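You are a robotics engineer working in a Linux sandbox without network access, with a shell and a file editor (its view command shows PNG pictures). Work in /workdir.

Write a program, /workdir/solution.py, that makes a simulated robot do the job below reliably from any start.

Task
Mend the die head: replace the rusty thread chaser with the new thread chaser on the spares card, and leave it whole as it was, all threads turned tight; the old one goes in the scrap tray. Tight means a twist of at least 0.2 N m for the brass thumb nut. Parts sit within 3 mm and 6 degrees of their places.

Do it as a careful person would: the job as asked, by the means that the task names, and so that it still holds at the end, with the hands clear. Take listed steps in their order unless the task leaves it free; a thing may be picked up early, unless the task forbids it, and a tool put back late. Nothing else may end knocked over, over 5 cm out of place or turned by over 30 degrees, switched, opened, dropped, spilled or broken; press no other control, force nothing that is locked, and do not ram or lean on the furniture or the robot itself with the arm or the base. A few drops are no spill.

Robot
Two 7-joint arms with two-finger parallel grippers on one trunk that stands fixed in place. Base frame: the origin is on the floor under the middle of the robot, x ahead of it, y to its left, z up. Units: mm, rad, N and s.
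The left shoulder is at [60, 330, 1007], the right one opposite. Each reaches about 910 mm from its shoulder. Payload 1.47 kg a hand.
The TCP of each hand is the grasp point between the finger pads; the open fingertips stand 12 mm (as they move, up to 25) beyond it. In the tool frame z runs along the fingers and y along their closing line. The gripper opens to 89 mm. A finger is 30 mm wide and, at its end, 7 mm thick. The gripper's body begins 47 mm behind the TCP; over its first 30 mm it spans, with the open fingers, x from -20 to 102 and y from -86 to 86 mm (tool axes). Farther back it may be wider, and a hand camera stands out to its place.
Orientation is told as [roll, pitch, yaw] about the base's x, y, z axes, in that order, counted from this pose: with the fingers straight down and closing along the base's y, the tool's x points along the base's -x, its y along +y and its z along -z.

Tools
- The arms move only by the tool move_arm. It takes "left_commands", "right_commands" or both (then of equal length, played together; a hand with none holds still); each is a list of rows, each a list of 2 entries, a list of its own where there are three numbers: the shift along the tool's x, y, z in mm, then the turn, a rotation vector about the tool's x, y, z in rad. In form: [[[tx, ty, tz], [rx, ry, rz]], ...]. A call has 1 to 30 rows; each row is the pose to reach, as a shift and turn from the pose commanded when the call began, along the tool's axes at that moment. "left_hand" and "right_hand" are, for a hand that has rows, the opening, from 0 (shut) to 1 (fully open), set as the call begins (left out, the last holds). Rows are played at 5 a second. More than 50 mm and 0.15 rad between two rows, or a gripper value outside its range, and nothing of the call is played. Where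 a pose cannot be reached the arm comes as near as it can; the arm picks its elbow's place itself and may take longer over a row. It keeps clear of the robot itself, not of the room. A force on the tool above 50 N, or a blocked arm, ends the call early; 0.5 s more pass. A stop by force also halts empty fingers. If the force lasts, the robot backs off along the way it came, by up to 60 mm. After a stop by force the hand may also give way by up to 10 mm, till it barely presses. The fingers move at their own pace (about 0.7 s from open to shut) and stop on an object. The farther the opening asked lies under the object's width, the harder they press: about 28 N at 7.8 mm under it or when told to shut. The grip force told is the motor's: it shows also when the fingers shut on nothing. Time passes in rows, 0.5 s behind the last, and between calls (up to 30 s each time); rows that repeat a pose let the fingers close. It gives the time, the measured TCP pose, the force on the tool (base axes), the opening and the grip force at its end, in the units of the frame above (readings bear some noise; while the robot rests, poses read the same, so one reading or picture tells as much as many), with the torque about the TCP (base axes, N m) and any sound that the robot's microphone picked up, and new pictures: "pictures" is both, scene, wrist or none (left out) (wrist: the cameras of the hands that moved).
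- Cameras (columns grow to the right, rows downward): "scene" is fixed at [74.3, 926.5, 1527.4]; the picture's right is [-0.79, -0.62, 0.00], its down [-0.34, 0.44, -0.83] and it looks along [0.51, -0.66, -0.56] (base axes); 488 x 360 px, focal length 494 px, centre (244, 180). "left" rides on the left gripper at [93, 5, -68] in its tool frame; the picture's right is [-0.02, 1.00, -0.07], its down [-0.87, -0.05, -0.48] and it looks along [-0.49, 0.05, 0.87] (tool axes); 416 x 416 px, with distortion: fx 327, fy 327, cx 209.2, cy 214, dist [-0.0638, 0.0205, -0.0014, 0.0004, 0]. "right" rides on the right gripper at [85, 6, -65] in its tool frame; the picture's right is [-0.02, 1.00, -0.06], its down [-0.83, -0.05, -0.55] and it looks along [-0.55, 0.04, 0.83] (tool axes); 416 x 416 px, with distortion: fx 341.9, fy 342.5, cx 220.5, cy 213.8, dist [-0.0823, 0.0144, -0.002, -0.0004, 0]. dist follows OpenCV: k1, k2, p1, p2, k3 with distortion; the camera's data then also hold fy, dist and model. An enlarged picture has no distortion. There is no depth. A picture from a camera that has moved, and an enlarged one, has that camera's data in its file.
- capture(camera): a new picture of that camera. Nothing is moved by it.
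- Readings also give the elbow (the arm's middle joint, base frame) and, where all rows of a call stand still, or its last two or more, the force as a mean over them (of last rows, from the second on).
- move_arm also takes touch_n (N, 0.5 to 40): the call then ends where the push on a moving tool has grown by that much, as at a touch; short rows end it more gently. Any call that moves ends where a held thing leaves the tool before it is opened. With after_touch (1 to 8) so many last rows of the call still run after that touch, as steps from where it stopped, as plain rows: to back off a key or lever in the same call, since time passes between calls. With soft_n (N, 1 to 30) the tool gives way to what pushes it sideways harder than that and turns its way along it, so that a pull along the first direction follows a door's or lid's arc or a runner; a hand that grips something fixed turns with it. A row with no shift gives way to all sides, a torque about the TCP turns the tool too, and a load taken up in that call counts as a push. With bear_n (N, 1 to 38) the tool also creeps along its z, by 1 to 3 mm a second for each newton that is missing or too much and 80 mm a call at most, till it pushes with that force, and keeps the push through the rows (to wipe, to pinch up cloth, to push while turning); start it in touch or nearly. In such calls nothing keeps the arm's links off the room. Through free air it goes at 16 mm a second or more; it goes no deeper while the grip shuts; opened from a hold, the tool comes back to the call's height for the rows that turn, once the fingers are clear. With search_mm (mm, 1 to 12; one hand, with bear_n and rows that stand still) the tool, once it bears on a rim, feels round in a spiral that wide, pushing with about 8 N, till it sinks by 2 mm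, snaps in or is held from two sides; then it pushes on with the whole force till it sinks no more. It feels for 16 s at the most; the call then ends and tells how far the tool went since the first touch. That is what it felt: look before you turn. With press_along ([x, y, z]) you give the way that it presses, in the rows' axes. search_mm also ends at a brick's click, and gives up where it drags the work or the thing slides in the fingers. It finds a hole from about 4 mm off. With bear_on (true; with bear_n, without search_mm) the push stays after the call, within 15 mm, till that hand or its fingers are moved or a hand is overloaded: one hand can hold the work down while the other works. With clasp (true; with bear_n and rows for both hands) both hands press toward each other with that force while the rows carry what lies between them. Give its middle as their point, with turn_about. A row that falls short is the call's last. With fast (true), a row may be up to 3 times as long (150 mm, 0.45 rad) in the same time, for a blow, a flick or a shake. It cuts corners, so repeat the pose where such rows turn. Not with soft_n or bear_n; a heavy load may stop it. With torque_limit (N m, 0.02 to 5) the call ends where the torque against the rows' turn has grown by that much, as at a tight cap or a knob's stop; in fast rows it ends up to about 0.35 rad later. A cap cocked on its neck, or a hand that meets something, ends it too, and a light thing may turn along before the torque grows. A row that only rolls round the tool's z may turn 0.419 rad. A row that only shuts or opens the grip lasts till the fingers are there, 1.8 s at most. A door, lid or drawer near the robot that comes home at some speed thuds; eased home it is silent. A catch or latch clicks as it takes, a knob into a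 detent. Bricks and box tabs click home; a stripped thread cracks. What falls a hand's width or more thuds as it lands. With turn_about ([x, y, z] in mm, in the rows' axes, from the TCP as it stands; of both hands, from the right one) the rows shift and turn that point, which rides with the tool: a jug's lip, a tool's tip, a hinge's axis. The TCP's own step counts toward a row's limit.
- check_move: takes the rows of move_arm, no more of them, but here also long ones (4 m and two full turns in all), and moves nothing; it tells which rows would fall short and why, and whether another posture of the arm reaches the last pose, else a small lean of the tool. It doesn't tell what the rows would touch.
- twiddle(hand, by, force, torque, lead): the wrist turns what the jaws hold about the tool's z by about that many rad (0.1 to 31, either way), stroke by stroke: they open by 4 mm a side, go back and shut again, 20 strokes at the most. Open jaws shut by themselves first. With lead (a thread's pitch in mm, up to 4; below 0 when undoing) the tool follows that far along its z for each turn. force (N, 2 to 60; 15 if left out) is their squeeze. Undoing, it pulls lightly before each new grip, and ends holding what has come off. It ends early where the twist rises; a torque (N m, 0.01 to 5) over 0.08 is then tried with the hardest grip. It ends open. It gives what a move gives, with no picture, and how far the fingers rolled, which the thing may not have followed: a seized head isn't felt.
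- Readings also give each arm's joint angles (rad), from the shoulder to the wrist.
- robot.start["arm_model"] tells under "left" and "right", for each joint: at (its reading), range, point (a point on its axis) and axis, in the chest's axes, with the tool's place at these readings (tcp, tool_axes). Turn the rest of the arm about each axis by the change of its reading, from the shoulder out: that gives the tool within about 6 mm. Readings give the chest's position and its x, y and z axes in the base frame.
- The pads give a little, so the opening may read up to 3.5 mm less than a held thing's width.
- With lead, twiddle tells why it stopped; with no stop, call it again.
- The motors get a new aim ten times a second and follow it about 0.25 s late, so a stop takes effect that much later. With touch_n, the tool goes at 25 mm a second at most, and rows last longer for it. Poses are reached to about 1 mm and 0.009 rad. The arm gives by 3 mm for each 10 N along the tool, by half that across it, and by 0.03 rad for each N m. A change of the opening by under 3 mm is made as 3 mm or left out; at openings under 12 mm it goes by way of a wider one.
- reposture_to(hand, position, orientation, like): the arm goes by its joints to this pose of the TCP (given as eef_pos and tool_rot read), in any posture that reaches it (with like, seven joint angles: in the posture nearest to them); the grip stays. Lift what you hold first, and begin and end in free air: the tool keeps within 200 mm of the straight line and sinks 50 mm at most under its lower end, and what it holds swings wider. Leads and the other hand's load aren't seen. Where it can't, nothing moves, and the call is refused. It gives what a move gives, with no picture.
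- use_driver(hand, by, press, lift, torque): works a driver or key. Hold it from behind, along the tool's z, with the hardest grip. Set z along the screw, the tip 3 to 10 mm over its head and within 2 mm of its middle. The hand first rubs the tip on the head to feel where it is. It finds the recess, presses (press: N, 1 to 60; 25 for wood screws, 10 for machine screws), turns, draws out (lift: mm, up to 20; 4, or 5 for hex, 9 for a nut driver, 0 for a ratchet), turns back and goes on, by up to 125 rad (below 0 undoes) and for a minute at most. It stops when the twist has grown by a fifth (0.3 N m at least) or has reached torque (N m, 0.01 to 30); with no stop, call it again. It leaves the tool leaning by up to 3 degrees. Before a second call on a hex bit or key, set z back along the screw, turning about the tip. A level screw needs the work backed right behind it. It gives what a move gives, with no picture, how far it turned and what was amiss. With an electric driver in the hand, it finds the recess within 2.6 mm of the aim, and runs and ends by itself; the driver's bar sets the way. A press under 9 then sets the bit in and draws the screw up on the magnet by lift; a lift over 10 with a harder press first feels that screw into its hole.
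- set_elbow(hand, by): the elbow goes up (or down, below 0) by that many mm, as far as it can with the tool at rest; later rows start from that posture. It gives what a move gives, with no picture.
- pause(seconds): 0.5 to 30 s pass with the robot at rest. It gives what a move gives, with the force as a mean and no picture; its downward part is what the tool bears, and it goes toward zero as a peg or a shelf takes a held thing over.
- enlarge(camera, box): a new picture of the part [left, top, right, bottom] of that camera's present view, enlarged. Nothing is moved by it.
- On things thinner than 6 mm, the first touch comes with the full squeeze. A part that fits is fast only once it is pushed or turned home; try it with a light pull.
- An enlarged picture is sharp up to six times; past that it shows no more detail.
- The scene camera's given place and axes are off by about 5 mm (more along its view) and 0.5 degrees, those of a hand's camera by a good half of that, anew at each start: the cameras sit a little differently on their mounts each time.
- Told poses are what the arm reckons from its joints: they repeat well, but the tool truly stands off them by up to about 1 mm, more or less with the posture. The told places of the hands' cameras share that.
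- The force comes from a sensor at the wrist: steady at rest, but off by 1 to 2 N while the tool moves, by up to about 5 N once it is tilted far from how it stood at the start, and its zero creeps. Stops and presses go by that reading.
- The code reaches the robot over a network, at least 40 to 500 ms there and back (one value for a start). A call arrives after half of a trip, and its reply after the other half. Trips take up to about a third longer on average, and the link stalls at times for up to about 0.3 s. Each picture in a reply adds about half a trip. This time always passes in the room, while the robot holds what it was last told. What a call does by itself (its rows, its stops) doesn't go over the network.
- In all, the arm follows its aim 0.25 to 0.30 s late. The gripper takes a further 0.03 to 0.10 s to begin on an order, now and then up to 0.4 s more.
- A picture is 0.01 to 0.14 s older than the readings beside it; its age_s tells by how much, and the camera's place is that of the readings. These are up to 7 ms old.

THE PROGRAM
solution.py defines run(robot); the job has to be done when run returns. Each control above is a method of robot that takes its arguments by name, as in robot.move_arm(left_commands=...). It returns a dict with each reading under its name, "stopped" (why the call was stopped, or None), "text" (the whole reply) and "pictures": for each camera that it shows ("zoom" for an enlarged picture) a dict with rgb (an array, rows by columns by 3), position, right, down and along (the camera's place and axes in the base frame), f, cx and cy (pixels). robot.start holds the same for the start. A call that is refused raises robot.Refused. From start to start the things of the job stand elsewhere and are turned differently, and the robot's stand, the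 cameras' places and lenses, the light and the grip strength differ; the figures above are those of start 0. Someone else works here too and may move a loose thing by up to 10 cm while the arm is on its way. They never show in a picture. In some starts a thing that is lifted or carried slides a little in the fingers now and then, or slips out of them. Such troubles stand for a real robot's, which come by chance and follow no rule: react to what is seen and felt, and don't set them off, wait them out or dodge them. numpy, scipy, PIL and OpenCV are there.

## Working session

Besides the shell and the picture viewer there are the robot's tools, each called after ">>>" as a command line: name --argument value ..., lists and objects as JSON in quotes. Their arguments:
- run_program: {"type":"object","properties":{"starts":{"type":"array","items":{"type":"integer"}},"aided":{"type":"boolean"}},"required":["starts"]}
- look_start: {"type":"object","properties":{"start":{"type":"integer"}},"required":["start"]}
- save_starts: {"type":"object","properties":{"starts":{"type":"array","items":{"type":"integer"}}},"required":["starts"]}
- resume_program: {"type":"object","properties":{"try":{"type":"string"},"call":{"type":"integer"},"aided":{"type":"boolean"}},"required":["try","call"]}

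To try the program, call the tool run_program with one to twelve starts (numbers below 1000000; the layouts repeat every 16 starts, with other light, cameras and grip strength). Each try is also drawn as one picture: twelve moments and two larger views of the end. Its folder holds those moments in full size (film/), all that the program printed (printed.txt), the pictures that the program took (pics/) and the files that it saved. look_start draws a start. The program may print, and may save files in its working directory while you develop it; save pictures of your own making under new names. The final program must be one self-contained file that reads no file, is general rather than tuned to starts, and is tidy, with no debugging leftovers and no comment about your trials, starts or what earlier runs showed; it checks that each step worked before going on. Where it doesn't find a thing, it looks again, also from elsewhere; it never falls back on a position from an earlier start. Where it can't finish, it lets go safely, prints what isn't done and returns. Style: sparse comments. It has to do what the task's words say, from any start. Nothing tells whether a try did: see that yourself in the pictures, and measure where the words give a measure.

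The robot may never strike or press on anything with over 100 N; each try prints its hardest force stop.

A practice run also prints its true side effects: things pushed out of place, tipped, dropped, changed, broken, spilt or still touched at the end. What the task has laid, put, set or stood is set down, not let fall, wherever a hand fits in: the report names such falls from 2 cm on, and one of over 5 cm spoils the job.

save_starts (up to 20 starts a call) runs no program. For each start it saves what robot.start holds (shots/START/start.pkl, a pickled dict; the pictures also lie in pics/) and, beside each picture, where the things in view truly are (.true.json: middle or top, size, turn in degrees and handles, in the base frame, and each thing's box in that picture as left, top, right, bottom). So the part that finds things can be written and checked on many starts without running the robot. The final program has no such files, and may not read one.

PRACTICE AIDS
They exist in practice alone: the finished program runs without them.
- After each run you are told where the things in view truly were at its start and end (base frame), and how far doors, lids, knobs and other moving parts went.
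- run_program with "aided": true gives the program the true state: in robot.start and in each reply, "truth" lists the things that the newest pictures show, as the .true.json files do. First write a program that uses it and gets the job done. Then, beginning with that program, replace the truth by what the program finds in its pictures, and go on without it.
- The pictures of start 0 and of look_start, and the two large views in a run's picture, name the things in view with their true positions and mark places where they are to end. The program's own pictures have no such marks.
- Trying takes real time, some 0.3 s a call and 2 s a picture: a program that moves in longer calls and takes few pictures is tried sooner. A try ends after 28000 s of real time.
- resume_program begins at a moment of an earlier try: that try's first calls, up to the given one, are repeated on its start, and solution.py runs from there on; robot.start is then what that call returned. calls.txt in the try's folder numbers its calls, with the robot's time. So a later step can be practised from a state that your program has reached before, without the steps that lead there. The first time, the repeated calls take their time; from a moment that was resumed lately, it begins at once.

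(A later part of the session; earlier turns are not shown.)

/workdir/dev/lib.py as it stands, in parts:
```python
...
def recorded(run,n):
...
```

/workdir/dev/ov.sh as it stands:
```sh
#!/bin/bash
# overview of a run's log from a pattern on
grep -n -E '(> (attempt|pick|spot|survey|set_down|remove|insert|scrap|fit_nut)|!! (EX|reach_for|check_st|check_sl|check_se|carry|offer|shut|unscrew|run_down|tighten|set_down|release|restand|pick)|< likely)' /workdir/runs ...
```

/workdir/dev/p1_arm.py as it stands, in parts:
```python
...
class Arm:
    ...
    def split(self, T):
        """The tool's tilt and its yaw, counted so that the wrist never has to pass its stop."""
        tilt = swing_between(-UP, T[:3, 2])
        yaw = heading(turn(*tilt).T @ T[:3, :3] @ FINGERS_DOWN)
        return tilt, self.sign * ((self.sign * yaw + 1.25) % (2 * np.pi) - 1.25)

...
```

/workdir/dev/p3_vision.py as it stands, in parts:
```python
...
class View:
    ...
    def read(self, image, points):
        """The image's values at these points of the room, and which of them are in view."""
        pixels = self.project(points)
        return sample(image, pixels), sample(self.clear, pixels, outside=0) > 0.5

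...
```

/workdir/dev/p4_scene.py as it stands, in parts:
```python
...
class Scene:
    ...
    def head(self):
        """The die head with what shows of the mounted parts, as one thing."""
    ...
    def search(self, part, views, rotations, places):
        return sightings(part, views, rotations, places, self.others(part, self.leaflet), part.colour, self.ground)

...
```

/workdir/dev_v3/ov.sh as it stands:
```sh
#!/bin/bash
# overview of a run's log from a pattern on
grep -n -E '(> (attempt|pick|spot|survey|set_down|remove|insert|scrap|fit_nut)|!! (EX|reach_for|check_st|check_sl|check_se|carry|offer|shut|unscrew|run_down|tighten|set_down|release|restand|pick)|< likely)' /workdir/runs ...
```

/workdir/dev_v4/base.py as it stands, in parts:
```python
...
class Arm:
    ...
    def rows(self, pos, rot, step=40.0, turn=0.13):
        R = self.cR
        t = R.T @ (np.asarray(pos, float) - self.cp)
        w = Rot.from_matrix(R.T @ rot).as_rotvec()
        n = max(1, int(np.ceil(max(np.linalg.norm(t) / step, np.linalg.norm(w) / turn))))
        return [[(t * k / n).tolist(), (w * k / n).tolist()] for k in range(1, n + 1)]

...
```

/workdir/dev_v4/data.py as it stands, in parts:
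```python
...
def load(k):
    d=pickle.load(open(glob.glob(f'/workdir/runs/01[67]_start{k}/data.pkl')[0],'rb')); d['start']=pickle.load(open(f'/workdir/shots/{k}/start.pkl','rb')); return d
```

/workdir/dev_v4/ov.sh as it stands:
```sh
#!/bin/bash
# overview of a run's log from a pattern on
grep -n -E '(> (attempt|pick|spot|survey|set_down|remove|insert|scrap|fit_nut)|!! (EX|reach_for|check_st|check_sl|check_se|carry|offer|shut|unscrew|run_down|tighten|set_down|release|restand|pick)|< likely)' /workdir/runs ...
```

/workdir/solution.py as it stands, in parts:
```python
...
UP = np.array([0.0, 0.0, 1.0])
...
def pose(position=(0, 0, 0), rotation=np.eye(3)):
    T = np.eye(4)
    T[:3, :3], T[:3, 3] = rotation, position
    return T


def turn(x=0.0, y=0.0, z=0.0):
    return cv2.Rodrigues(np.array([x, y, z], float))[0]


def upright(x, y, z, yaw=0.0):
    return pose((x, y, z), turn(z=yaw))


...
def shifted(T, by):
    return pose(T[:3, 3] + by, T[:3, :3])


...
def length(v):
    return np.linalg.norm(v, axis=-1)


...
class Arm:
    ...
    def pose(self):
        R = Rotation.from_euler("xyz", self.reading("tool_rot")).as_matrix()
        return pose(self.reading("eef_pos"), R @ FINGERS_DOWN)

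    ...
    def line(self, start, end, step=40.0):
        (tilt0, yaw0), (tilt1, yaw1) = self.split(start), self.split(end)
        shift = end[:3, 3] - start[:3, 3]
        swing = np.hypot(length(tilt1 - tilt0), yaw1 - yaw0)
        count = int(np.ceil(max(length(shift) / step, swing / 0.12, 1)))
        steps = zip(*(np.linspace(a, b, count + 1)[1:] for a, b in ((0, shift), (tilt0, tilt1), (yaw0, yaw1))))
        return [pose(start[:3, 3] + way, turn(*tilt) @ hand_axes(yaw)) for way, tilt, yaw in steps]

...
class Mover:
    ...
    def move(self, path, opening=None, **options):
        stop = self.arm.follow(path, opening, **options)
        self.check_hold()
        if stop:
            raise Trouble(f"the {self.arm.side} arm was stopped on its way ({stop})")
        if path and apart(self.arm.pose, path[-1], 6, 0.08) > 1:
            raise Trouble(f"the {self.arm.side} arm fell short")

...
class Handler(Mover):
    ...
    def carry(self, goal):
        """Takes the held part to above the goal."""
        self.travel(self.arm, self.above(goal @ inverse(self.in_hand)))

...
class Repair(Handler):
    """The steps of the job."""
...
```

```bash
cd /workdir/runs; grep -n -B40 -A8 "new thread chaser slipped" 032_start140/log.txt | head -56 | cut -c1-200; grep -n -i -E "thud|sound|heard" 032_start140/*.txt | cut -c1-250 | head
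```

```text
441-         485 l 18 [607.7 178.9 774.4 y11.1 t177.8] e [0. 0. 0.] F [0.7 0.7 0. ] M 0.03 w 11.1 j [-0.7  1.1  1.2] {'touch_n': 3.5} row 12 (left hand): the force on the tool changed by as much as  
442-         > release rusty thread chaser@[608.9 179.1 735.1 y11.4 t0.0]
443-           486 l 1 [607.7 178.9 774.4 y11.6 t177.8] e [0. 0. 0.] F [ 0.7  0.7 -0.1] M 0.03 w 14.3 j [-0.7  1.1  1.2]   
444-           488 l 3 [607.4 178.6 787.4 y11.6 t177.8] e [-0.3 -0.3 -0.5] F [ 0.6  0.7 -0.2] M 0.03 w 14.3 j [-0.7  1.1  1.2] {'touch_n': 15}  
445-       < set_down True cpu 0.0
446-       > check_standing rusty thread chaser@[608.9 179.1 735.1 y11.4 t0.0]
447-         489 l 5 [607.7 179.0 863.0 y11.6 t177.8] e [ 0.   0.1 -0.1] F [ 0.7  0.9 -0.6] M 0.02 w 14.3 j [-0.7  1.   1.4]   
448-         490 l 2 [605.7 178.1 863.0 y11.6 t177.8] e [ 0.3 -0.3 -0.1] F [0.6 0.4 0. ] M 0.04 w 26.5 j [-0.7  1.   1.4]   
449-         look 38
450-         support rusty thread chaser@[608.6 178.7 735.0 y11.2 t0.0] s0.948 (v38) 0.86
451- < manages True cpu 1.0
452- > attempt  new thread chaser@[634.4 -85.1 731.0 y-53.7 t6.8]
453-   > retire
454-     493 l 8 [409.2 339.2 1000.4 y17.4 t179.9] e [-0.8 -0.8  0.4] F [ 0.5  0.3 -0.5] M 0.03 w 26.5 j [-1.8  1.   2.2]   
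455-   > insert new thread chaser@[634.4 -85.1 731.0 y-53.7 t6.8]
456-     > fetch new thread chaser@[634.4 -85.1 731.0 y-53.7 t6.8] 
457-       > pick new thread chaser@[634.4 -85.1 731.0 y-53.7 t6.8] (right,G[0.0 0.0 37.5 y180.0 t180.0]w11.0h6.0,[655.3 52.7 755.5 y101.2 t0.0])
458-         > reach_for new thread chaser@[634.4 -85.1 731.0 y-53.7 t6.8] right G[0.0 0.0 37.5 y180.0 t180.0]w11.0h6.0
459-           > retire
460-           495 r 4 [560.0 -341.4 999.8 y-17.5 t179.8] e [-0.  -1.4 -0.2] F [ 0.8 -0.4 -0.2] M 0.0 w 79.9 j [-1.3  0.9  1.7]   
461-           502 r 30 [622.4 -108.9 871.0 y139.4 t173.6] e [ 1.7 -1.9 -0.7] F [ 1.  -0.7  0.1] M 0.01 w 26.5 j [-0.3  0.6  0.8]   
462-           503 r 3 [626.3 -93.5 862.5 y126.1 t173.0] e [ 1.5 -2.  -0.6] F [ 0.8 -0.5  0.1] M 0.01 w 26.5 j [-0.2  0.6  0.7]   
463-           look 39
464-           support new thread chaser@[634.5 -85.9 730.7 y-55.1 t6.8] s0.948 (v39) 0.78
465-           506 r 8 [630.3 -90.8 784.1 y124.8 t173.0] e [ 1.3 -1.4 -1.1] F [ 0.7 -0.6 -0.2] M 0.02 w 14.3 j [-0.1  0.8  0.6]   
466-           look 40
467-           support new thread chaser@[634.4 -85.7 730.6 y-55.0 t6.8] s0.948 (v40) 0.82
468-           508 r 4 [630.3 -90.9 784.2 y124.8 t173.0] e [ 1.4 -1.6 -0.8] F [ 0.6 -0.5 -0.1] M 0.02 w 14.3 j [-0.1  0.8  0.6] {'touch_n': 5}  
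469-           509 r 3 [628.9 -90.5 784.3 y124.8 t173.5] e [ 0.8 -2.2 -1.2] F [ 0.5 -0.7 -0.3] M 0.01 w 14.3 j [-0.1  0.8  0.6] {'touch_n': 5}  
470-           511 r 3 [629.7 -89.7 785.2 y124.8 t173.0] e [ 1.6 -2.1 -0.7] F [ 0.7 -0.7 -0.3] M 0.02 w 14.3 j [-0.1  0.8  0.6] {'touch_n': 5}  
471-           513 r 8 [631.2 -88.3 768.0 y124.8 t173.0] e [ 0.6 -0.2  0.2] F [ 0.7 -0.5 -0.3] M 0.01 w 14.3 j [-0.1  0.8  0.6] {'touch_n': 5}  
472-         514 r 1 [631.2 -88.3 768.0 y124.8 t173.0] e [ 0.6 -0.2  0.2] F [ 0.6 -0.5 -0.5] M 0.01 w 11.6 j [-0.1  0.8  0.6]   
473-         > take new thread chaser@[634.4 -85.7 730.6 y-55.0 t6.8]
474-           look 41
475-         516 r 5 [631.1 -88.3 786.1 y124.8 t173.0] e [ 0.5 -0.2  0.3] F [ 0.6 -0.7 -0.7] M 0.01 w 11.6 j [-0.1  0.8  0.6] {'touch_n': 25}  
476-     < fetch [655.3 52.7 755.5 y101.2 t0.0] cpu 0.3
477-     > offer new thread chaser@[634.5 -85.1 748.6 y-55.2 t7.0] 37.75
478-       > carry [655.3 52.7 755.5 y101.2 t0.0]
479-         517 r 1 [630.6 -88.8 798.8 y124.8 t173.0] e [-0.  -0.7 -0.7] F [ 0.8 -0.6 -1.1] M 0.01 w 11.6 j [-0.1  0.7  0.6]   
480-         520 r 24 [643.4 -13.5 839.4 y-153.3 t176.6] e [0. 0. 0.] F [ 0.5 -0.5 -0.3] M 0.0 w 0.0 j [-0.1  1.   0.9]  row 13 (right hand): the held thing left the tool; the commanded 
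481:         !! carry Trouble('the new thread chaser slipped out of the fingers')
482:       !! offer Trouble('the new thread chaser slipped out of the fingers')
483:     !! insert Trouble('the new thread chaser slipped out of the fingers')
484-   > free_hand
485-     522 r 3 [643.4 -13.7 839.2 y-153.5 t176.6] e [ 0.  -0.2 -0.2] F [ 0.7 -0.6 -0.3] M 0.0 w 0.0 j [-0.1  1.   0.9]    heard=thud, thud, thud
486-   > retire
487-     523 r 2 [643.0 -13.8 863.7 y-153.5 t176.6] e [-0.4 -0.1  0.6] F [ 0.6 -0.6 -0.4] M 0.0 w 0.0 j [-0.1  0.9  0.9]   
488-     528 r 21 [410.9 -340.6 1000.5 y-16.9 t179.9] e [ 0.9 -0.6  0.5] F [ 0.9 -0.4 -0.3] M -0.01 w 0.0 j [-1.7  1.1  2.2]   
489-   > check_head
490-     > look_at_head
491-       > look_round [660.53  26.28 776.62] 90
032_start140/log.txt:485:     522 r 3 [643.4 -13.7 839.2 y-153.5 t176.6] e [ 0.  -0.2 -0.2] F [ 0.7 -0.6 -0.3] M 0.0 w 0.0 j [-0.1  1.   0.9]    heard=thud, thud, thud
```

```bash
cd /workdir/runs; grep -n -B30 -A4 "thumb nut slipped" 032_start137/log.txt | head -40 | cut -c1-230; cd ../dev; ./ov.sh 032_start137 130 | tail -n +8
```

```text
1060- < attempt None cpu 45.7
1061- > manages  thumb nut@[612.9 -91.8 748.2 y52.6 t0.0]
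1062-   > attempt  thumb nut@[612.9 -91.8 748.2 y52.6 t0.0]
1063-     > retire
1064-       913 l 11 [409.3 339.3 999.9 y16.9 t179.7] e [-0.7 -0.7 -0.1] F [0.  0.  0.3] M -0.01 w 80.4 j [-1.7  1.1  2.2]   
1065-     > fit_nut thumb nut@[612.9 -91.8 748.2 y52.6 t0.0]
1066-       > plan_strokes thumb nut@[612.9 -91.8 748.2 y52.6 t0.0]
1067-       < plan_strokes (left,0.30,-0.60,0.80) cpu 0.1
1068-       > fetch thumb nut@[612.9 -91.8 748.2 y52.6 t0.0] 
1069-         > pick thumb nut@[612.9 -91.8 748.2 y52.6 t0.0] (left,G[-1.0 1.7 41.7 y-60.0 t162.8]w26.5h6.0,[711.3 11.3 800.7 y82.6 t0.0])
1070-           > reach_for thumb nut@[612.9 -91.8 748.2 y52.6 t0.0] left G[-1.0 1.7 41.7 y-60.0 t162.8]w26.5h6.0
1071-             915 l 4 [559.6 339.7 1000.2 y17.1 t179.7] e [-0.4 -0.3  0.2] F [-0.1 -0.1 -0.1] M -0.01 w 80.4 j [-1.2  0.9  1.7]   
1072-             918 l 11 [592.3 -89.7 879.5 y-7.4 t162.4] e [-1.1 -0.4 -1.3] F [-0.2  0.3  0.3] M -0.02 w 47.6 j [-0.1  1.   1.2]   
1073-             look 100
1074-             support thumb nut@[612.5 -91.7 748.6 y52.0 t0.0] s0.980 (v100) 0.97
1075-             920 l 7 [609.3 -92.1 805.3 y-7.9 t162.4] e [-1.3 -0.6 -0.8] F [-0.3  0.4 -0.1] M -0.03 w 35.5 j [-0.   1.2  1.1]   
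1076-             look 101
1077-             support thumb nut@[612.8 -91.7 748.1 y50.7 t0.0] s0.980 (v101) 0.97
1078-             922 l 4 [610.5 -91.8 805.0 y-9.6 t162.4] e [-0.4 -0.4 -0.6] F [-0.1  0.3 -0.1] M -0.02 w 35.5 j [-0.   1.2  1.1] {'touch_n': 5}  
1079-             924 l 8 [610.8 -91.9 788.8 y-9.6 t162.4] e [-0.1 -0.5 -0.9] F [-0.4  0.4  0.2] M -0.02 w 35.5 j [-0.   1.2  1.1] {'touch_n': 5}  
1080-             926 l 3 [610.7 -91.6 790.1 y-9.1 t163.0] e [-0.3 -0.5 -0.2] F [-0.1  0.2  0. ] M -0.02 w 35.5 j [-0.   1.2  1.1] {'touch_n': 5}  
1081-           927 l 1 [610.7 -91.6 790.1 y-9.1 t163.0] e [-0.2 -0.2  0.4] F [-0.3  0.5 -0.1] M -0.03 w 27.2 j [-0.   1.2  1.1]   
1082-           > take thumb nut@[612.8 -91.7 748.1 y50.7 t0.0]
1083-             look 102
1084-           929 l 5 [610.8 -91.2 807.7 y-9.1 t163.0] e [-0.1  0.2 -0. ] F [-0.6  0.3 -0.7] M -0.02 w 27.2 j [-0.   1.2  1.2] {'touch_n': 25}  
1085-       < fetch [711.3 11.3 800.7 y82.6 t0.0] cpu 0.3
1086-       > offer thumb nut@[612.2 -91.4 765.5 y50.9 t0.8] 61.10
1087-         > carry [711.3 11.3 800.7 y20.0 t0.0]
1088-           930 l 1 [610.7 -90.9 820.7 y-9.1 t163.0] e [-0.2  0.5 -0.4] F [-0.6  0.4 -0.7] M -0.02 w 27.2 j [-0.   1.2  1.2]   
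1089-           931 l 12 [647.1 -53.7 855.8 y11.0 t164.5] e [0. 0. 0.] F [-0.7  0.4 -0.2] M -0.03 w 0.0 j [0.  1.1 1.1]  row 5 (left hand): the held thing left the tool; the commanded p 
1090:           !! carry Trouble('the thumb nut slipped out of the fingers')
1091:         !! offer Trouble('the thumb nut slipped out of the fingers')
1092:       !! fit_nut Trouble('the thumb nut slipped out of the fingers')
1093-     > free_hand
1094-       932 l 3 [647.0 -53.8 855.8 y10.9 t164.5] e [-0.1 -0.1  0. ] F [-0.8  0.1 -0.3] M -0.02 w 0.0 j [0.  1.1 1.1]    heard=thud, thud
1095-     > retire
1096-       934 l 2 [646.9 -53.5 880.6 y10.9 t164.5] e [-0.1  0.3 -0.2] F [-0.6 -0.2 -0.5] M -0.01 w 0.0 j [0.  1.1 1.2]   
290: > attempt  nut@[639.3 -15.0 801.6 y-160.0 t0.0]
293: > remove nut@[639.3 -15.0 801.6 y-160.0 t0.0]
366: > set_down [704.0 106.0 748.8 y160.0 t0.0] 3.50
378: > attempt  cover@[675.6 -2.0 795.0 y20.0 t0.0]
381: > remove cover@[675.6 -2.0 795.0 y20.0 t0.0]
386: > pick cover@[675.6 -2.0 795.0 y20.0 t0.0] (left,G[0.0 0.0 31.7 y-0.0 t180.0]w38.3h6.0,[618.0 112.0 748.8 y20.0 t0.0])
412: > set_down [618.0 112.0 748.8 y20.0 t0.0]
427: > attempt 
446: > attempt  rusty ch@[700.7 -13.5 773.7 y-25.3 t0.0]
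449: > scrap rusty ch@[700.7 -13.5 773.7 y-25.3 t0.0]
451: > pick rusty ch@[700.7 -13.5 773.7 y-25.3 t0.0] (left,G[-0.7 0.0 39.1 y-0.0 t173.1]w11.4h6.0,[674.5 240.6 752.8 y34.7 t0.0])
470: !! carry ('the rusty ch slipped out of the fingers')
492: > spot rusty ch@[699.3 -10.5 819.5 y-24.1 t1.0] [697.08  -9.48 829.96] (0.00,1.10,2.20)
523: > scrap rusty ch@[692.7 -12.8 791.2 y-55.1 t90.0]
525: > pick rusty ch@[692.7 -12.8 791.2 y-55.1 t90.0] (left,G[17.3 -25.0 10.5 y171.0 t90.0]w21.1h2.6,[664.5 246.5 758.2 y-145.1 t9
550: > set_down [664.5 246.5 758.2 y-145.1 t90.0] 7
564: > attempt  new ch@[673.2 -234.2 747.3 y-156.1 t0.0]
567: > insert new ch@[673.2 -234.2 747.3 y-156.1 t0.0]
569: > pick new ch@[673.2 -234.2 747.3 y-156.1 t0.0] (right,G[-0.7 0.0 39.1 y-0.0 t173.1]w11.4h6.0,[700.4 -13.7 774.0 y-25.0 t0.0]
642: > attempt  cover@[619.1 112.3 748.7 y19.2 t0.0]
645: > insert cover@[619.1 112.3 748.7 y19.2 t0.0]
647: > pick cover@[619.1 112.3 748.7 y19.2 t0.0] (left,G[0.0 0.0 31.7 y-0.0 t180.0]w38.3h6.0,[674.4 -2.3 794.5 y20.2 t0.0])
768: !! carry ('the cover slipped out of the fingers')
791: > spot cover@[652.4 43.3 819.5 y20.1 t0.9] [652.42  43.34 828.18] (0.00,1.10,2.20)
862: > insert cover@[629.6 83.9 755.7 y3.5 t8.1]
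864: > pick cover@[629.6 83.9 755.7 y3.5 t8.1] (left,G[0.0 0.0 31.7 y-0.0 t180.0]w38.3h6.0,[675.5 -1.8 795.1 y20.0 t0.0])
915: !! release ('the left arm fell short')
937: > spot cover@[675.3 -2.0 794.4 y20.1 t0.0] [675.33  -1.97 803.11] (0.00,1.10,2.20)
972: > insert cover@[675.2 -1.0 797.7 y20.3 t4.7]
974: > pick cover@[675.2 -1.0 797.7 y20.3 t4.7] (left,G[-1.4 0.0 33.8 y-0.0 t165.7]w38.3h6.0,[675.3 -2.0 794.4 y20.1 t0.0])
1062: > attempt  nut@[612.9 -91.8 748.2 y52.6 t0.0]
1065: > fit_nut nut@[612.9 -91.8 748.2 y52.6 t0.0]
1069: > pick nut@[612.9 -91.8 748.2 y52.6 t0.0] (left,G[-1.0 1.7 41.7 y-60.0 t162.8]w26.5h6.0,[711.3 11.3 800.7 y82.6 t0.0])
1090: !! carry ('the nut slipped out of the fingers')
1091: !! offer ('the nut slipped out of the fingers')
1113: > spot nut@[647.4 -53.8 813.6 y-14.9 t1.9] [647.72 -53.7  825.1 ] (0.00,1.10,2.20)
1128: > survey
1165: < likely_places ([606.83 213.74 760.41],[702.35 111.84 755.87],[595.92 251.86 759.46],[659.28 237.26 760.34],[ 598.46 -173.7
1166: > spot nut@[647.4 -53.8 813.6 y-14.9 t1.9] [606.83 213.74 760.41] (0.00,1.10,2.20)
1178: > spot nut@[647.4 -53.8 813.6 y-14.9 t1.9] [702.35 111.84 755.87] (0.00,1.10,2.20)
1196: > spot nut@[647.4 -53.8 813.6 y-14.9 t1.9] [595.92 251.86 759.46] (0.00,1.10,2.20)
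1208: > spot nut@[647.4 -53.8 813.6 y-14.9 t1.9] [659.28 237.26 760.34] (0.00,1.10,2.20)
1220: > spot nut@[647.4 -53.8 813.6 y-14.9 t1.9] [ 598.46 -173.75  761.59] (0.00,1.10,2.20)
1253: > spot nut@[647.4 -53.8 813.6 y-14.9 t1.9] [670.24 293.68 763.88] (0.00,1.10,2.20)
1268: > spot nut@[647.4 -53.8 813.6 y-14.9 t1.9] [675.12  -2.   749.08] (0.00,1.10,2.20)
1280: > spot nut@[647.4 -53.8 813.6 y-14.9 t1.9] [647.72 -53.7  825.1 ] (2.60,1.60,0.50)
1295: > survey
1332: < likely_places ([611.99 199.44 758.02],[700.79 111.49 755.79],[ 597.47 -170.06  760.27],[658.63 238.43 762.44],[644.33 285.
1333: > spot nut@[647.4 -53.8 813.6 y-14.9 t1.9] [611.99 199.44 758.02] (2.60,1.60,0.50)
1345: > spot nut@[647.4 -53.8 813.6 y-14.9 t1.9] [700.79 111.49 755.79] (2.60,1.60,0.50)
1362: > spot nut@[647.4 -53.8 813.6 y-14.9 t1.9] [ 597.47 -170.06  760.27] (2.60,1.60,0.50)
1396: > spot nut@[647.4 -53.8 813.6 y-14.9 t1.9] [658.63 238.43 762.44] (2.60,1.60,0.50)
1411: > spot nut@[647.4 -53.8 813.6 y-14.9 t1.9] [644.33 285.25 763.29] (2.60,1.60,0.50)
1423: > spot nut@[647.4 -53.8 813.6 y-14.9 t1.9] [620.55  -1.72 767.88] (2.60,1.60,0.50)
1435: > spot nut@[647.4 -53.8 813.6 y-14.9 t1.9] [675.12  -2.   749.08] (2.60,1.60,0.50)
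1456: > attempt  nut@[704.0 107.2 748.7 y158.7 t0.0]
1458: > fit_nut nut@[704.0 107.2 748.7 y158.7 t0.0]
1462: > pick nut@[704.0 107.2 748.7 y158.7 t0.0] (left,G[0.0 0.0 39.3 y-150.0 t180.0]w26.5h6.0,[639.1 -15.1 801.0 y-141.3 t0.0])
1634: > attempt  rusty ch@[665.2 247.2 758.1 y-145.6 t90.0]
1639: > spot rusty ch@[665.2 247.2 758.1 y-145.6 t90.0] [673.15 239.94 758.06] (0.00,1.10,2.20)
```

```bash
cd /workdir/runs; cat > /workdir/dev/slips.py <<'E'
import re,glob,sys,numpy as np
for f in sorted(glob.glob('/workdir/runs/0*/log.txt')):
    if int(f.split('/')[-2][:3])<int(sys.argv[1]): continue
    L=open(f).read().split('\n')
    g=[float(m.group(1)) for l in L for m in [re.search(r'support die head@\[\S+ \S+ (\S+)',l)] if m]
    for i,l in enumerate(L):
        if 'held thing left' in l:
            m=re.search(r'(\d+) ([lr]) (\d+) \[(\S+) (\S+) (\S+) y\S+ t(\S+)\]',l); p=np.array([float(m.group(k)) for k in (4,5,6)])
            name=next((re.search(r"the (.*) slipped",x).group(1) for x in L[i:i+6] if 'slipped' in x),'?')
            heard=[x.split('heard=')[1] for x in L[i:i+12] if 'heard=' in x]
            e=next((x for x in L[i+3:] if re.search(r'> (remove|scrap|insert|fit_nut) '+name,x)),None)
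            q=e and re.search(r'@\[(\S+) (\S+) (\S+) y\S+ t(\S+)\]',e)
            q=q and [float(v) for v in q.groups()]
            print(f.split('/')[-2],name[:9],'tcp h',round(p[2]-np.median(g)),'row',re.search(r'row (\d+)',l).group(1),'of',m.group(3),heard,'moved',q and np.round(np.array(q[:2])-p[:2]),'z',q and round(q[2]-np.median(g)),'tilt',q and q[3])
E
python3 /workdir/dev/slips.py 10; grep -n "" 032_start140/calls.txt | sed -n '1,3p' | cut -c1-200; grep -n -E " 5(1[4-9]|2[0-3])\.[0-9]" 032_start140/calls.txt | cut -c1-200
```

```text
019_start4 ? tcp h 125 row 5 of 12 [] moved [ 1. -4.] z 0 tilt 0.0
1:1 4.6 s reposture_to
2:2 9.4 s reposture_to
3:3 10.9 s move_arm
283:283 514.2 s move_arm
284:284 514.4 s enlarge
285:285 516.2 s move_arm
286:286 517.2 s move_arm
287:287 520.4 s move_arm
288:288 521.7 s move_arm
289:289 522.9 s move_armTraceback (most recent call last):
  File "/workdir/dev/slips.py", line 8, in <module>
    m=re.search(r'(\d+) ([lr]) (\d+) \[(\S+) (\S+) (\S+) y\S+ t(\S+)\]',l); p=np.array([float(m.group(k)) for k in (4,5,6)])
                                                                                              ^^^^^^^
AttributeError: 'NoneType' object has no attribute 'group'
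```

```bash
cd /workdir/dev; sed -i "s/if 'held thing left' in l:/if 'held thing left' in l and re.match(r' *\\\\d+ [lr] ',l):/" slips.py; python3 slips.py 20
```

```text
022_start7 thumb nut tcp h 96 row 6 of 8 [] moved [ 10. -48.] z 26 tilt 164.9
023_start7 new threa tcp h 47 row 5 of 13 [] moved [13. 10.] z 7 tilt 90.0
023_start8 thumb nut tcp h 65 row 15 of 15 [] moved [-5. -1.] z 24 tilt 180.0
024_start15 thumb nut tcp h 66 row 1 of 28 [] moved [-7. 27.] z 13 tilt 90.0
024_start9 thumb nut tcp h 60 row 1 of 1 [] moved [ 0. -0.] z 0 tilt 0.0
026_start100 thumb nut tcp h 71 row 8 of 8 [] moved [-22. -15.] z 8 tilt 67.6
026_start101 new threa tcp h 102 row 8 of 11 [] moved [-38. -15.] z 41 tilt 90.0
026_start102 cover tcp h 91 row 4 of 12 [] moved [-17. -27.] z 0 tilt 0.0
027_start113 new threa tcp h 70 row 11 of 17 [] moved [-40.  20.] z 19 tilt 180.0
027_start113 new threa tcp h 77 row 7 of 15 [] moved [37. 24.] z 7 tilt 91.2
027_start114 rusty thr tcp h 83 row 5 of 5 [] moved [0. 0.] z 26 tilt 0.0
027_start114 rusty thr tcp h 84 row 5 of 5 [] moved [-18.  13.] z 26 tilt 0.0
027_start114 thumb nut tcp h 59 row 5 of 5 [] moved [ 32. -58.] z 26 tilt 180.0
027_start117 cover tcp h 99 row 4 of 11 [] moved [-20.  16.] z 6 tilt 7.7
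027_start118 new threa tcp h 67 row 1 of 1 [] moved [14. 23.] z 6 tilt 90.0
027_start118 ? tcp h 67 row 1 of 3 [] moved [14. 24.] z 6 tilt 90.0
027_start119 cover tcp h 49 row 5 of 5 [] moved [-1.  0.] z 0 tilt 0.0
031_start120 thumb nut tcp h 89 row 5 of 5 [] moved [ 11. -43.] z 9 tilt 67.6
031_start122 rusty thr tcp h 46 row 8 of 18 [] moved [16.  6.] z 1 tilt 0.0
031_start122 ? tcp h 46 row 3 of 3 [] moved [16.  6.] z 1 tilt 0.0
031_start127 thumb nut tcp h 114 row 1 of 6 [] moved [ 1. -5.] z 56 tilt 0.0
031_start129 thumb nut tcp h 95 row 6 of 19 [] moved [-41. -41.] z 23 tilt 180.0
032_start131 cover tcp h 97 row 2 of 2 [] moved [ 1. -1.] z 45 tilt 0.0
032_start137 rusty thr tcp h 111 row 1 of 20 [] moved [-7. -2.] z 43 tilt 90.0
032_start137 cover tcp h 105 row 5 of 11 [] moved [-24.  40.] z 7 tilt 8.1
032_start137 thumb nut tcp h 107 row 5 of 12 ['thud, thud'] moved [ 57. 161.] z 0 tilt 0.0
032_start139 cover tcp h 53 row 1 of 1 [] moved [0. 1.] z 0 tilt 0.0
032_start140 new threa tcp h 108 row 13 of 24 ['thud, thud, thud'] moved None z None tilt None
```

```bash
cd /workdir/runs; n=$(grep -n "held thing left" 027_start114/log.txt | tail -1 | cut -d: -f1); sed -n "$((n-6)),$((n+1))p" 027_start114/log.txt | cut -c1-210; t=$(sed -n "${n}p" 027_start114/log.txt | awk '{print $1}'); awk -v t=$t '$2>t-6 && $2<t+3' 027_start114/calls.txt; n=$(grep -n "held thing left" 031_start120/log.txt | tail -1 | cut -d: -f1); sed -n "$((n-8)),$((n+1))p" 031_start120/log.txt | cut -c1-210; awk '$2>924 && $2<933' 032_start137/calls.txt
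```

```text
             support thumb nut@[580.9 -6.5 742.6 y160.9 t0.0] s1.022 (v83) 0.98
             882 l 4 [581.3 -6.6 797.9 y41.0 t179.7] e [ 0.4 -0.1 -0. ] F [-0.3  0.1 -0.5] M -0.01 w 36.8 j [-0.2  1.1  1.2] {'touch_n': 5}  
             884 l 8 [581.5 -6.6 782.5 y41.0 t179.7] e [ 0.6 -0.1 -0. ] F [-0.4  0.2 -0.6] M -0.01 w 36.8 j [-0.2  1.1  1.1] {'touch_n': 5}  
           885 l 1 [581.6 -6.6 782.5 y41.0 t179.7] e [ 0.7 -0.1 -0. ] F [-0.3  0.1 -0.5] M -0.01 w 27.5 j [-0.2  1.1  1.1]   
           > take thumb nut@[580.9 -6.5 742.6 y160.9 t0.0]
             look 84
           887 l 5 [581.4 -6.1 800.7 y41.0 t179.8] e [0. 0. 0.] F [-0.3  0.2 -0.8] M -0.02 w 0.0 j [-0.2  1.1  1.2] {'touch_n': 25} row 5 (left hand): the held thing left the tool; the commanded p 
           !! pick Trouble('the thumb nut slipped out of the fingers')
507 881.8 s move_arm
508 884.1 s move_arm
509 885.2 s move_arm
510 885.4 s enlarge
511 887.4 s move_arm
512 888.7 s move_arm
       338 l 3 [638.9 32.8 832.7 y126.2 t179.6] e [-0.2  0.6  0. ] F [-0.3 -0.6 -0.5] M -0.01 w 27.3 j [-0.2  1.1  1.1]   
       340 l 3 [639.0 32.7 830.5 y126.2 t179.6] e [-0.1  0.5  0.8] F [-0.6 -0.4 -0.1] M -0.01 w 27.3 j [-0.2  1.1  1.1]   
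       341 l 5 [639.1 32.8 838.6 y126.2 t179.6] e [-0.   0.6  0.9] F [-0.2 -0.4 -0.8] M 0.0 w 27.3 j [-0.2  1.1  1.1] {'touch_n': 8}  
       > take thumb nut@[639.1 32.2 798.1 y160.4 t0.0]
         look 23
     > park
       > carry [636.0 -22.0 730.6 y160.6 t0.0]
         342 l 1 [639.0 32.5 843.5 y126.2 t179.6] e [-0.1  0.3  0.6] F [-0.7 -0.6 -0.9] M -0.01 w 27.3 j [-0.2  1.1  1.1]   
         344 l 5 [635.5 -22.2 819.2 y126.1 t179.5] e [0. 0. 0.] F [ 0.1 -0.6 -0.4] M -0.02 w 0.0 j [0.  1.2 1.1]  row 5 (left hand): the held thing left the tool; the commanded p 
         !! carry Trouble('the thumb nut slipped out of the fingers')
493 924.2 s move_arm
494 925.5 s move_arm
495 926.6 s move_arm
496 926.8 s enlarge
497 928.6 s move_arm
498 929.5 s move_arm
499 931.2 s move_arm
500 932.5 s move_arm
```

```bash
cd /workdir; cat > dev/x_grip.py <<'E'
G = GRIP
def show(r): print(r["time_s"], r["left_eef_pos"], r["left_width"], r["left_grip_force"], r["stopped"], r.get("heard"))
def run(robot):
    still = [[[0,0,0],[0,0,0]]]
    show(robot.move_arm(left_commands=still, left_hand=G/88.9))
    robot.enlarge(camera="left", box=[100,100,300,300])
    show(robot.move_arm(left_commands=[[[0,0,-3.6*k],[0,0,0]] for k in range(1,6)], touch_n=25))
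    show(robot.move_arm(left_commands=still*6))
    show(robot.move_arm(left_commands=[[[20*max(k-3,0),40*max(k-3,0),-20*k],[0,0,0]] for k in range(1,11)]))
E
sed 's/GRIP/0/' dev/x_grip.py > solution.py
```

```text
(no output)
```

>>> resume_program --try "027_start114" --call 508

```text
start 114: the program ran to its end; ended at 892 s after 5 calls; force stops 0; side effects: none; picture: runs/033_start114/film.png
truly, at the start (base frame, mm): die head body middle [632.0, 94.0, 774.0], turned -80.0 degrees; thread chaser middle [617.0, 73.0, 780.0], turned -125.0 degrees; thread chaser middle [678.0, -129.0, 754.0], turned 64.0 degrees; thread chaser middle [610.0, 110.0, 780.0], turned 145.0 degrees; die head cover middle [632.0, 94.0, 800.0], turned -80.0 degrees; brass thumb nut middle [625.0, 134.0, 810.0], turned -101.0 degrees; brass thumb nut middle [639.0, 55.0, 812.0], turned -37.0 degrees; scrap tray top [603.0, 246.0, 747.0], turned -165.0 degrees; spares card middle [646.0, -58.0, 746.0], turned -86.0 degrees; scrap tray middle [603.0, 246.0, 755.0], turned -165.0 degrees
truly, at the end (base frame, mm): die head body middle [632.0, 94.0, 774.0], turned -80.0 degrees; thread chaser middle [610.0, 110.0, 780.0], turned 145.0 degrees; die head cover middle [631.0, 95.0, 800.0], turned -79.0 degrees; brass thumb nut middle [625.0, 134.0, 809.0], turned -66.0 degrees; brass thumb nut middle [591.0, -25.0, 757.0], turned 29.0 degrees; rusty thread chaser middle [606.0, 246.0, 758.0], turned -156.0 degrees; scrap tray top [603.0, 246.0, 747.0], turned -165.0 degrees; scrap tray middle [603.0, 246.0, 755.0], turned -165.0 degrees
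885.2 [581.6, -6.4, 782.8] 27.5 28.2 None None
887.4 [581.2, -6.2, 801.0] 0.0 22.8 stopped in row 5 (left hand): the held thing left the tool; the commanded pose is now the measured one None
889.3 [581.2, -6.2, 800.7] 0.0 22.8 None None
892.0 [292.1, 114.3, 1000.2] 0.0 22.3 None None
```

```bash
cd /workdir; sed 's/GRIP/25.5/' dev/x_grip.py > solution.py
```

```text
(no output)
```

>>> resume_program --try "027_start114" --call 508

```text
start 114: the program ran to its end; ended at 892 s after 5 calls; force stops 0; side effects: head nut is still touched; picture: runs/034_start114/film.png
truly, at the start (base frame, mm): die head body middle [632.0, 94.0, 774.0], turned -80.0 degrees; thread chaser middle [617.0, 73.0, 780.0], turned -125.0 degrees; thread chaser middle [678.0, -129.0, 754.0], turned 64.0 degrees; thread chaser middle [610.0, 110.0, 780.0], turned 145.0 degrees; die head cover middle [632.0, 94.0, 800.0], turned -80.0 degrees; brass thumb nut middle [625.0, 134.0, 810.0], turned -101.0 degrees; brass thumb nut middle [639.0, 55.0, 812.0], turned -37.0 degrees; scrap tray top [603.0, 246.0, 747.0], turned -165.0 degrees; spares card middle [646.0, -58.0, 746.0], turned -86.0 degrees; scrap tray middle [603.0, 246.0, 755.0], turned -165.0 degrees
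truly, at the end (base frame, mm): die head body middle [632.0, 94.0, 774.0], turned -80.0 degrees; thread chaser middle [616.0, 73.0, 780.0], turned -125.0 degrees; die head cover middle [631.0, 95.0, 800.0], turned -79.0 degrees; brass thumb nut middle [290.0, 113.0, 972.0], turned 88.0 degrees; rusty thread chaser middle [606.0, 246.0, 758.0], turned -156.0 degrees; scrap tray top [603.0, 246.0, 747.0], turned -165.0 degrees; scrap tray middle [603.0, 246.0, 755.0], turned -165.0 degrees; spares card middle [646.0, -58.0, 746.0], turned -86.0 degrees
885.4 [581.6, -6.4, 782.8] 27.5 18.6 None None
887.3 [580.6, -6.8, 800.6] 27.5 18.6 None None
889.2 [580.6, -6.8, 800.4] 27.5 18.4 None None
892.2 [290.9, 112.8, 1000.3] 27.5 17.9 None None
```

```bash
cd /workdir/dev; cat > x_rows.py <<'E'
from lib import *
run_,n,side,goal,G=sys.argv[1],int(sys.argv[2]),sys.argv[3],eval(sys.argv[4]),float(sys.argv[5])
d=load(0); calls=[]
v=recorded(run_,n); nxt=recorded(run_,n+1)
class R:
    start=d['start']
j=Repair(R); j.scene=v.scene; arm=j.arm=j.arms[side=='right']; arm.aim=v.tool
Arm.pose=property(lambda s:s.aim); Arm.opening=property(lambda s:v.arm.opening); Arm.lift_elbow=lambda s:None
def play(s,rows,opening=None,**o):
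    calls.append({side+'_commands':np.round(rows,4).tolist(),**o}); s.aim=s.aim@pose(rows[-1][0],turn(*rows[-1][1]))
Arm.play=play
j.in_hand=nxt.in_hand; j.held=min(v.scene.parts,key=lambda p:length(p.position-(v.tool@j.in_hand)[:3,3]))
j.move(arm.line(arm.aim,shifted(arm.aim,18*UP),4),touch_n=25)
j.carry(upright(*goal[:3],np.radians(goal[3])))
open('/workdir/solution.py','w').write(f'''
def show(r): print(r["time_s"], r["{side}_eef_pos"], r["{side}_width"], r["{side}_grip_force"], r["stopped"], r.get("heard"))
def run(robot):
    still = [[[0,0,0],[0,0,0]]]
    show(robot.move_arm({side}_commands=still, {side}_hand={G}/88.9))
    robot.enlarge(camera="{side}", box=[100,100,300,300])
    for c in {calls}:
        r = robot.move_arm(**c); show(r)
        if r["stopped"]: break
    show(robot.move_arm({side}_commands=still*10))
''')
print([len(c[side+'_commands']) for c in calls])
E
python3 x_rows.py 032_start140 41 right "(655.3,52.7,755.5,101.2)" 9.3
```

```text
[5, 1, 24]
```

>>> resume_program --try "032_start140" --call 282

```text
start 140: the program ran to its end; ended at 524 s after 6 calls; force stops 0; side effects: none; picture: runs/035_start140/film.png
truly, at the start (base frame, mm): die head body middle [660.0, 27.0, 759.0], turned -124.0 degrees; thread chaser middle [631.0, -85.0, 741.0], turned -54.0 degrees; die head cover middle [660.0, 27.0, 783.0], turned -124.0 degrees; brass thumb nut middle [681.0, 58.0, 793.0], turned -177.0 degrees; brass thumb nut middle [640.0, -4.0, 794.0], turned 165.0 degrees; scrap tray top [607.0, 179.0, 734.0], turned -59.0 degrees; scrap tray middle [607.0, 179.0, 742.0], turned -59.0 degrees; spares card middle [619.0, -159.0, 733.0], turned -95.0 degrees
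truly, at the end (base frame, mm): die head body middle [660.0, 27.0, 759.0], turned -124.0 degrees; thread chaser middle [636.0, 22.0, 765.0], turned -169.0 degrees; thread chaser middle [665.0, 2.0, 765.0], turned -79.0 degrees; thread chaser middle [685.0, 31.0, 765.0], turned 11.0 degrees; thread chaser middle [616.0, -37.0, 736.0], turned 159.0 degrees; die head cover middle [724.0, 234.0, 739.0], turned -124.0 degrees; brass thumb nut middle [707.0, 120.0, 742.0], turned -91.0 degrees; brass thumb nut middle [581.0, -38.0, 742.0], turned -67.0 degrees; rusty thread chaser middle [606.0, 179.0, 745.0], turned 11.0 degrees; scrap tray top [607.0, 179.0, 734.0], turned -59.0 degrees; spares card middle [619.0, -159.0, 733.0], turned -95.0 degrees; scrap tray middle [607.0, 179.0, 742.0], turned -59.0 degrees; leaflet middle [887.0, 50.0, 857.0], turned -93.0 degrees
514.9 [631.3, -88.4, 767.9] 11.6 16.2 None None
516.9 [630.9, -88.4, 786.0] 11.6 16.2 None None
517.8 [631.5, -88.4, 799.2] 11.6 16.6 None None
520.7 [643.1, -15.8, 838.1] 8.1 0.0 stopped in row 12 (right hand): the held thing left the tool; the commanded pose is now the measured one None
523.4 [643.1, -15.5, 837.8] 8.1 0.0 None None
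```

```bash
cd /workdir/dev; python3 x_rows.py 032_start137 102 left "(711.3,11.3,800.7,20.0)" 25
```

```text
[5, 1, 12]
```

>>> resume_program --try "032_start137" --call 494

```text
start 137: the program ran to its end; ended at 934 s after 6 calls; force stops 0; side effects: head nut on the floor; picture: runs/036_start137/film.png
truly, at the start (base frame, mm): die head body middle [676.0, -2.0, 777.0], turned -160.0 degrees; thread chaser middle [652.0, 8.0, 783.0], turned 155.0 degrees; thread chaser middle [676.0, -233.0, 757.0], turned -156.0 degrees; die head cover middle [676.0, -3.0, 802.0], turned -160.0 degrees; brass thumb nut middle [712.0, 11.0, 811.0], turned -160.0 degrees; brass thumb nut middle [639.0, -16.0, 812.0], turned 123.0 degrees; scrap tray top [672.0, 239.0, 751.0], turned 18.0 degrees; scrap tray middle [672.0, 239.0, 759.0], turned 18.0 degrees; spares card middle [616.0, -165.0, 750.0], turned -69.0 degrees
truly, at the end (base frame, mm): die head body middle [676.0, -2.0, 777.0], turned -160.0 degrees; thread chaser middle [652.0, 8.0, 783.0], turned 155.0 degrees; die head cover middle [676.0, -2.0, 802.0], turned -160.0 degrees; brass thumb nut middle [-364.0, -743.0, 19.0], turned -168.0 degrees; brass thumb nut middle [704.0, 107.0, 758.0], turned -72.0 degrees; scrap tray top [672.0, 239.0, 751.0], turned 18.0 degrees; spares card middle [616.0, -165.0, 750.0], turned -69.0 degrees; leaflet middle [896.0, -61.0, 874.0], turned -90.0 degrees; scrap tray middle [672.0, 239.0, 759.0], turned 18.0 degrees
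926.8 [610.8, -91.6, 789.9] 27.2 17.5 None None
928.7 [610.6, -91.2, 807.5] 27.2 17.9 None None
929.6 [610.8, -91.0, 820.8] 27.2 17.9 None None
931.1 [647.8, -53.2, 857.7] 24.5 0.0 stopped in row 5 (left hand): the held thing left the tool; the commanded pose is now the measured one None
933.8 [647.8, -53.2, 857.7] 24.5 0.1 None thud, thud, thud, thud
```

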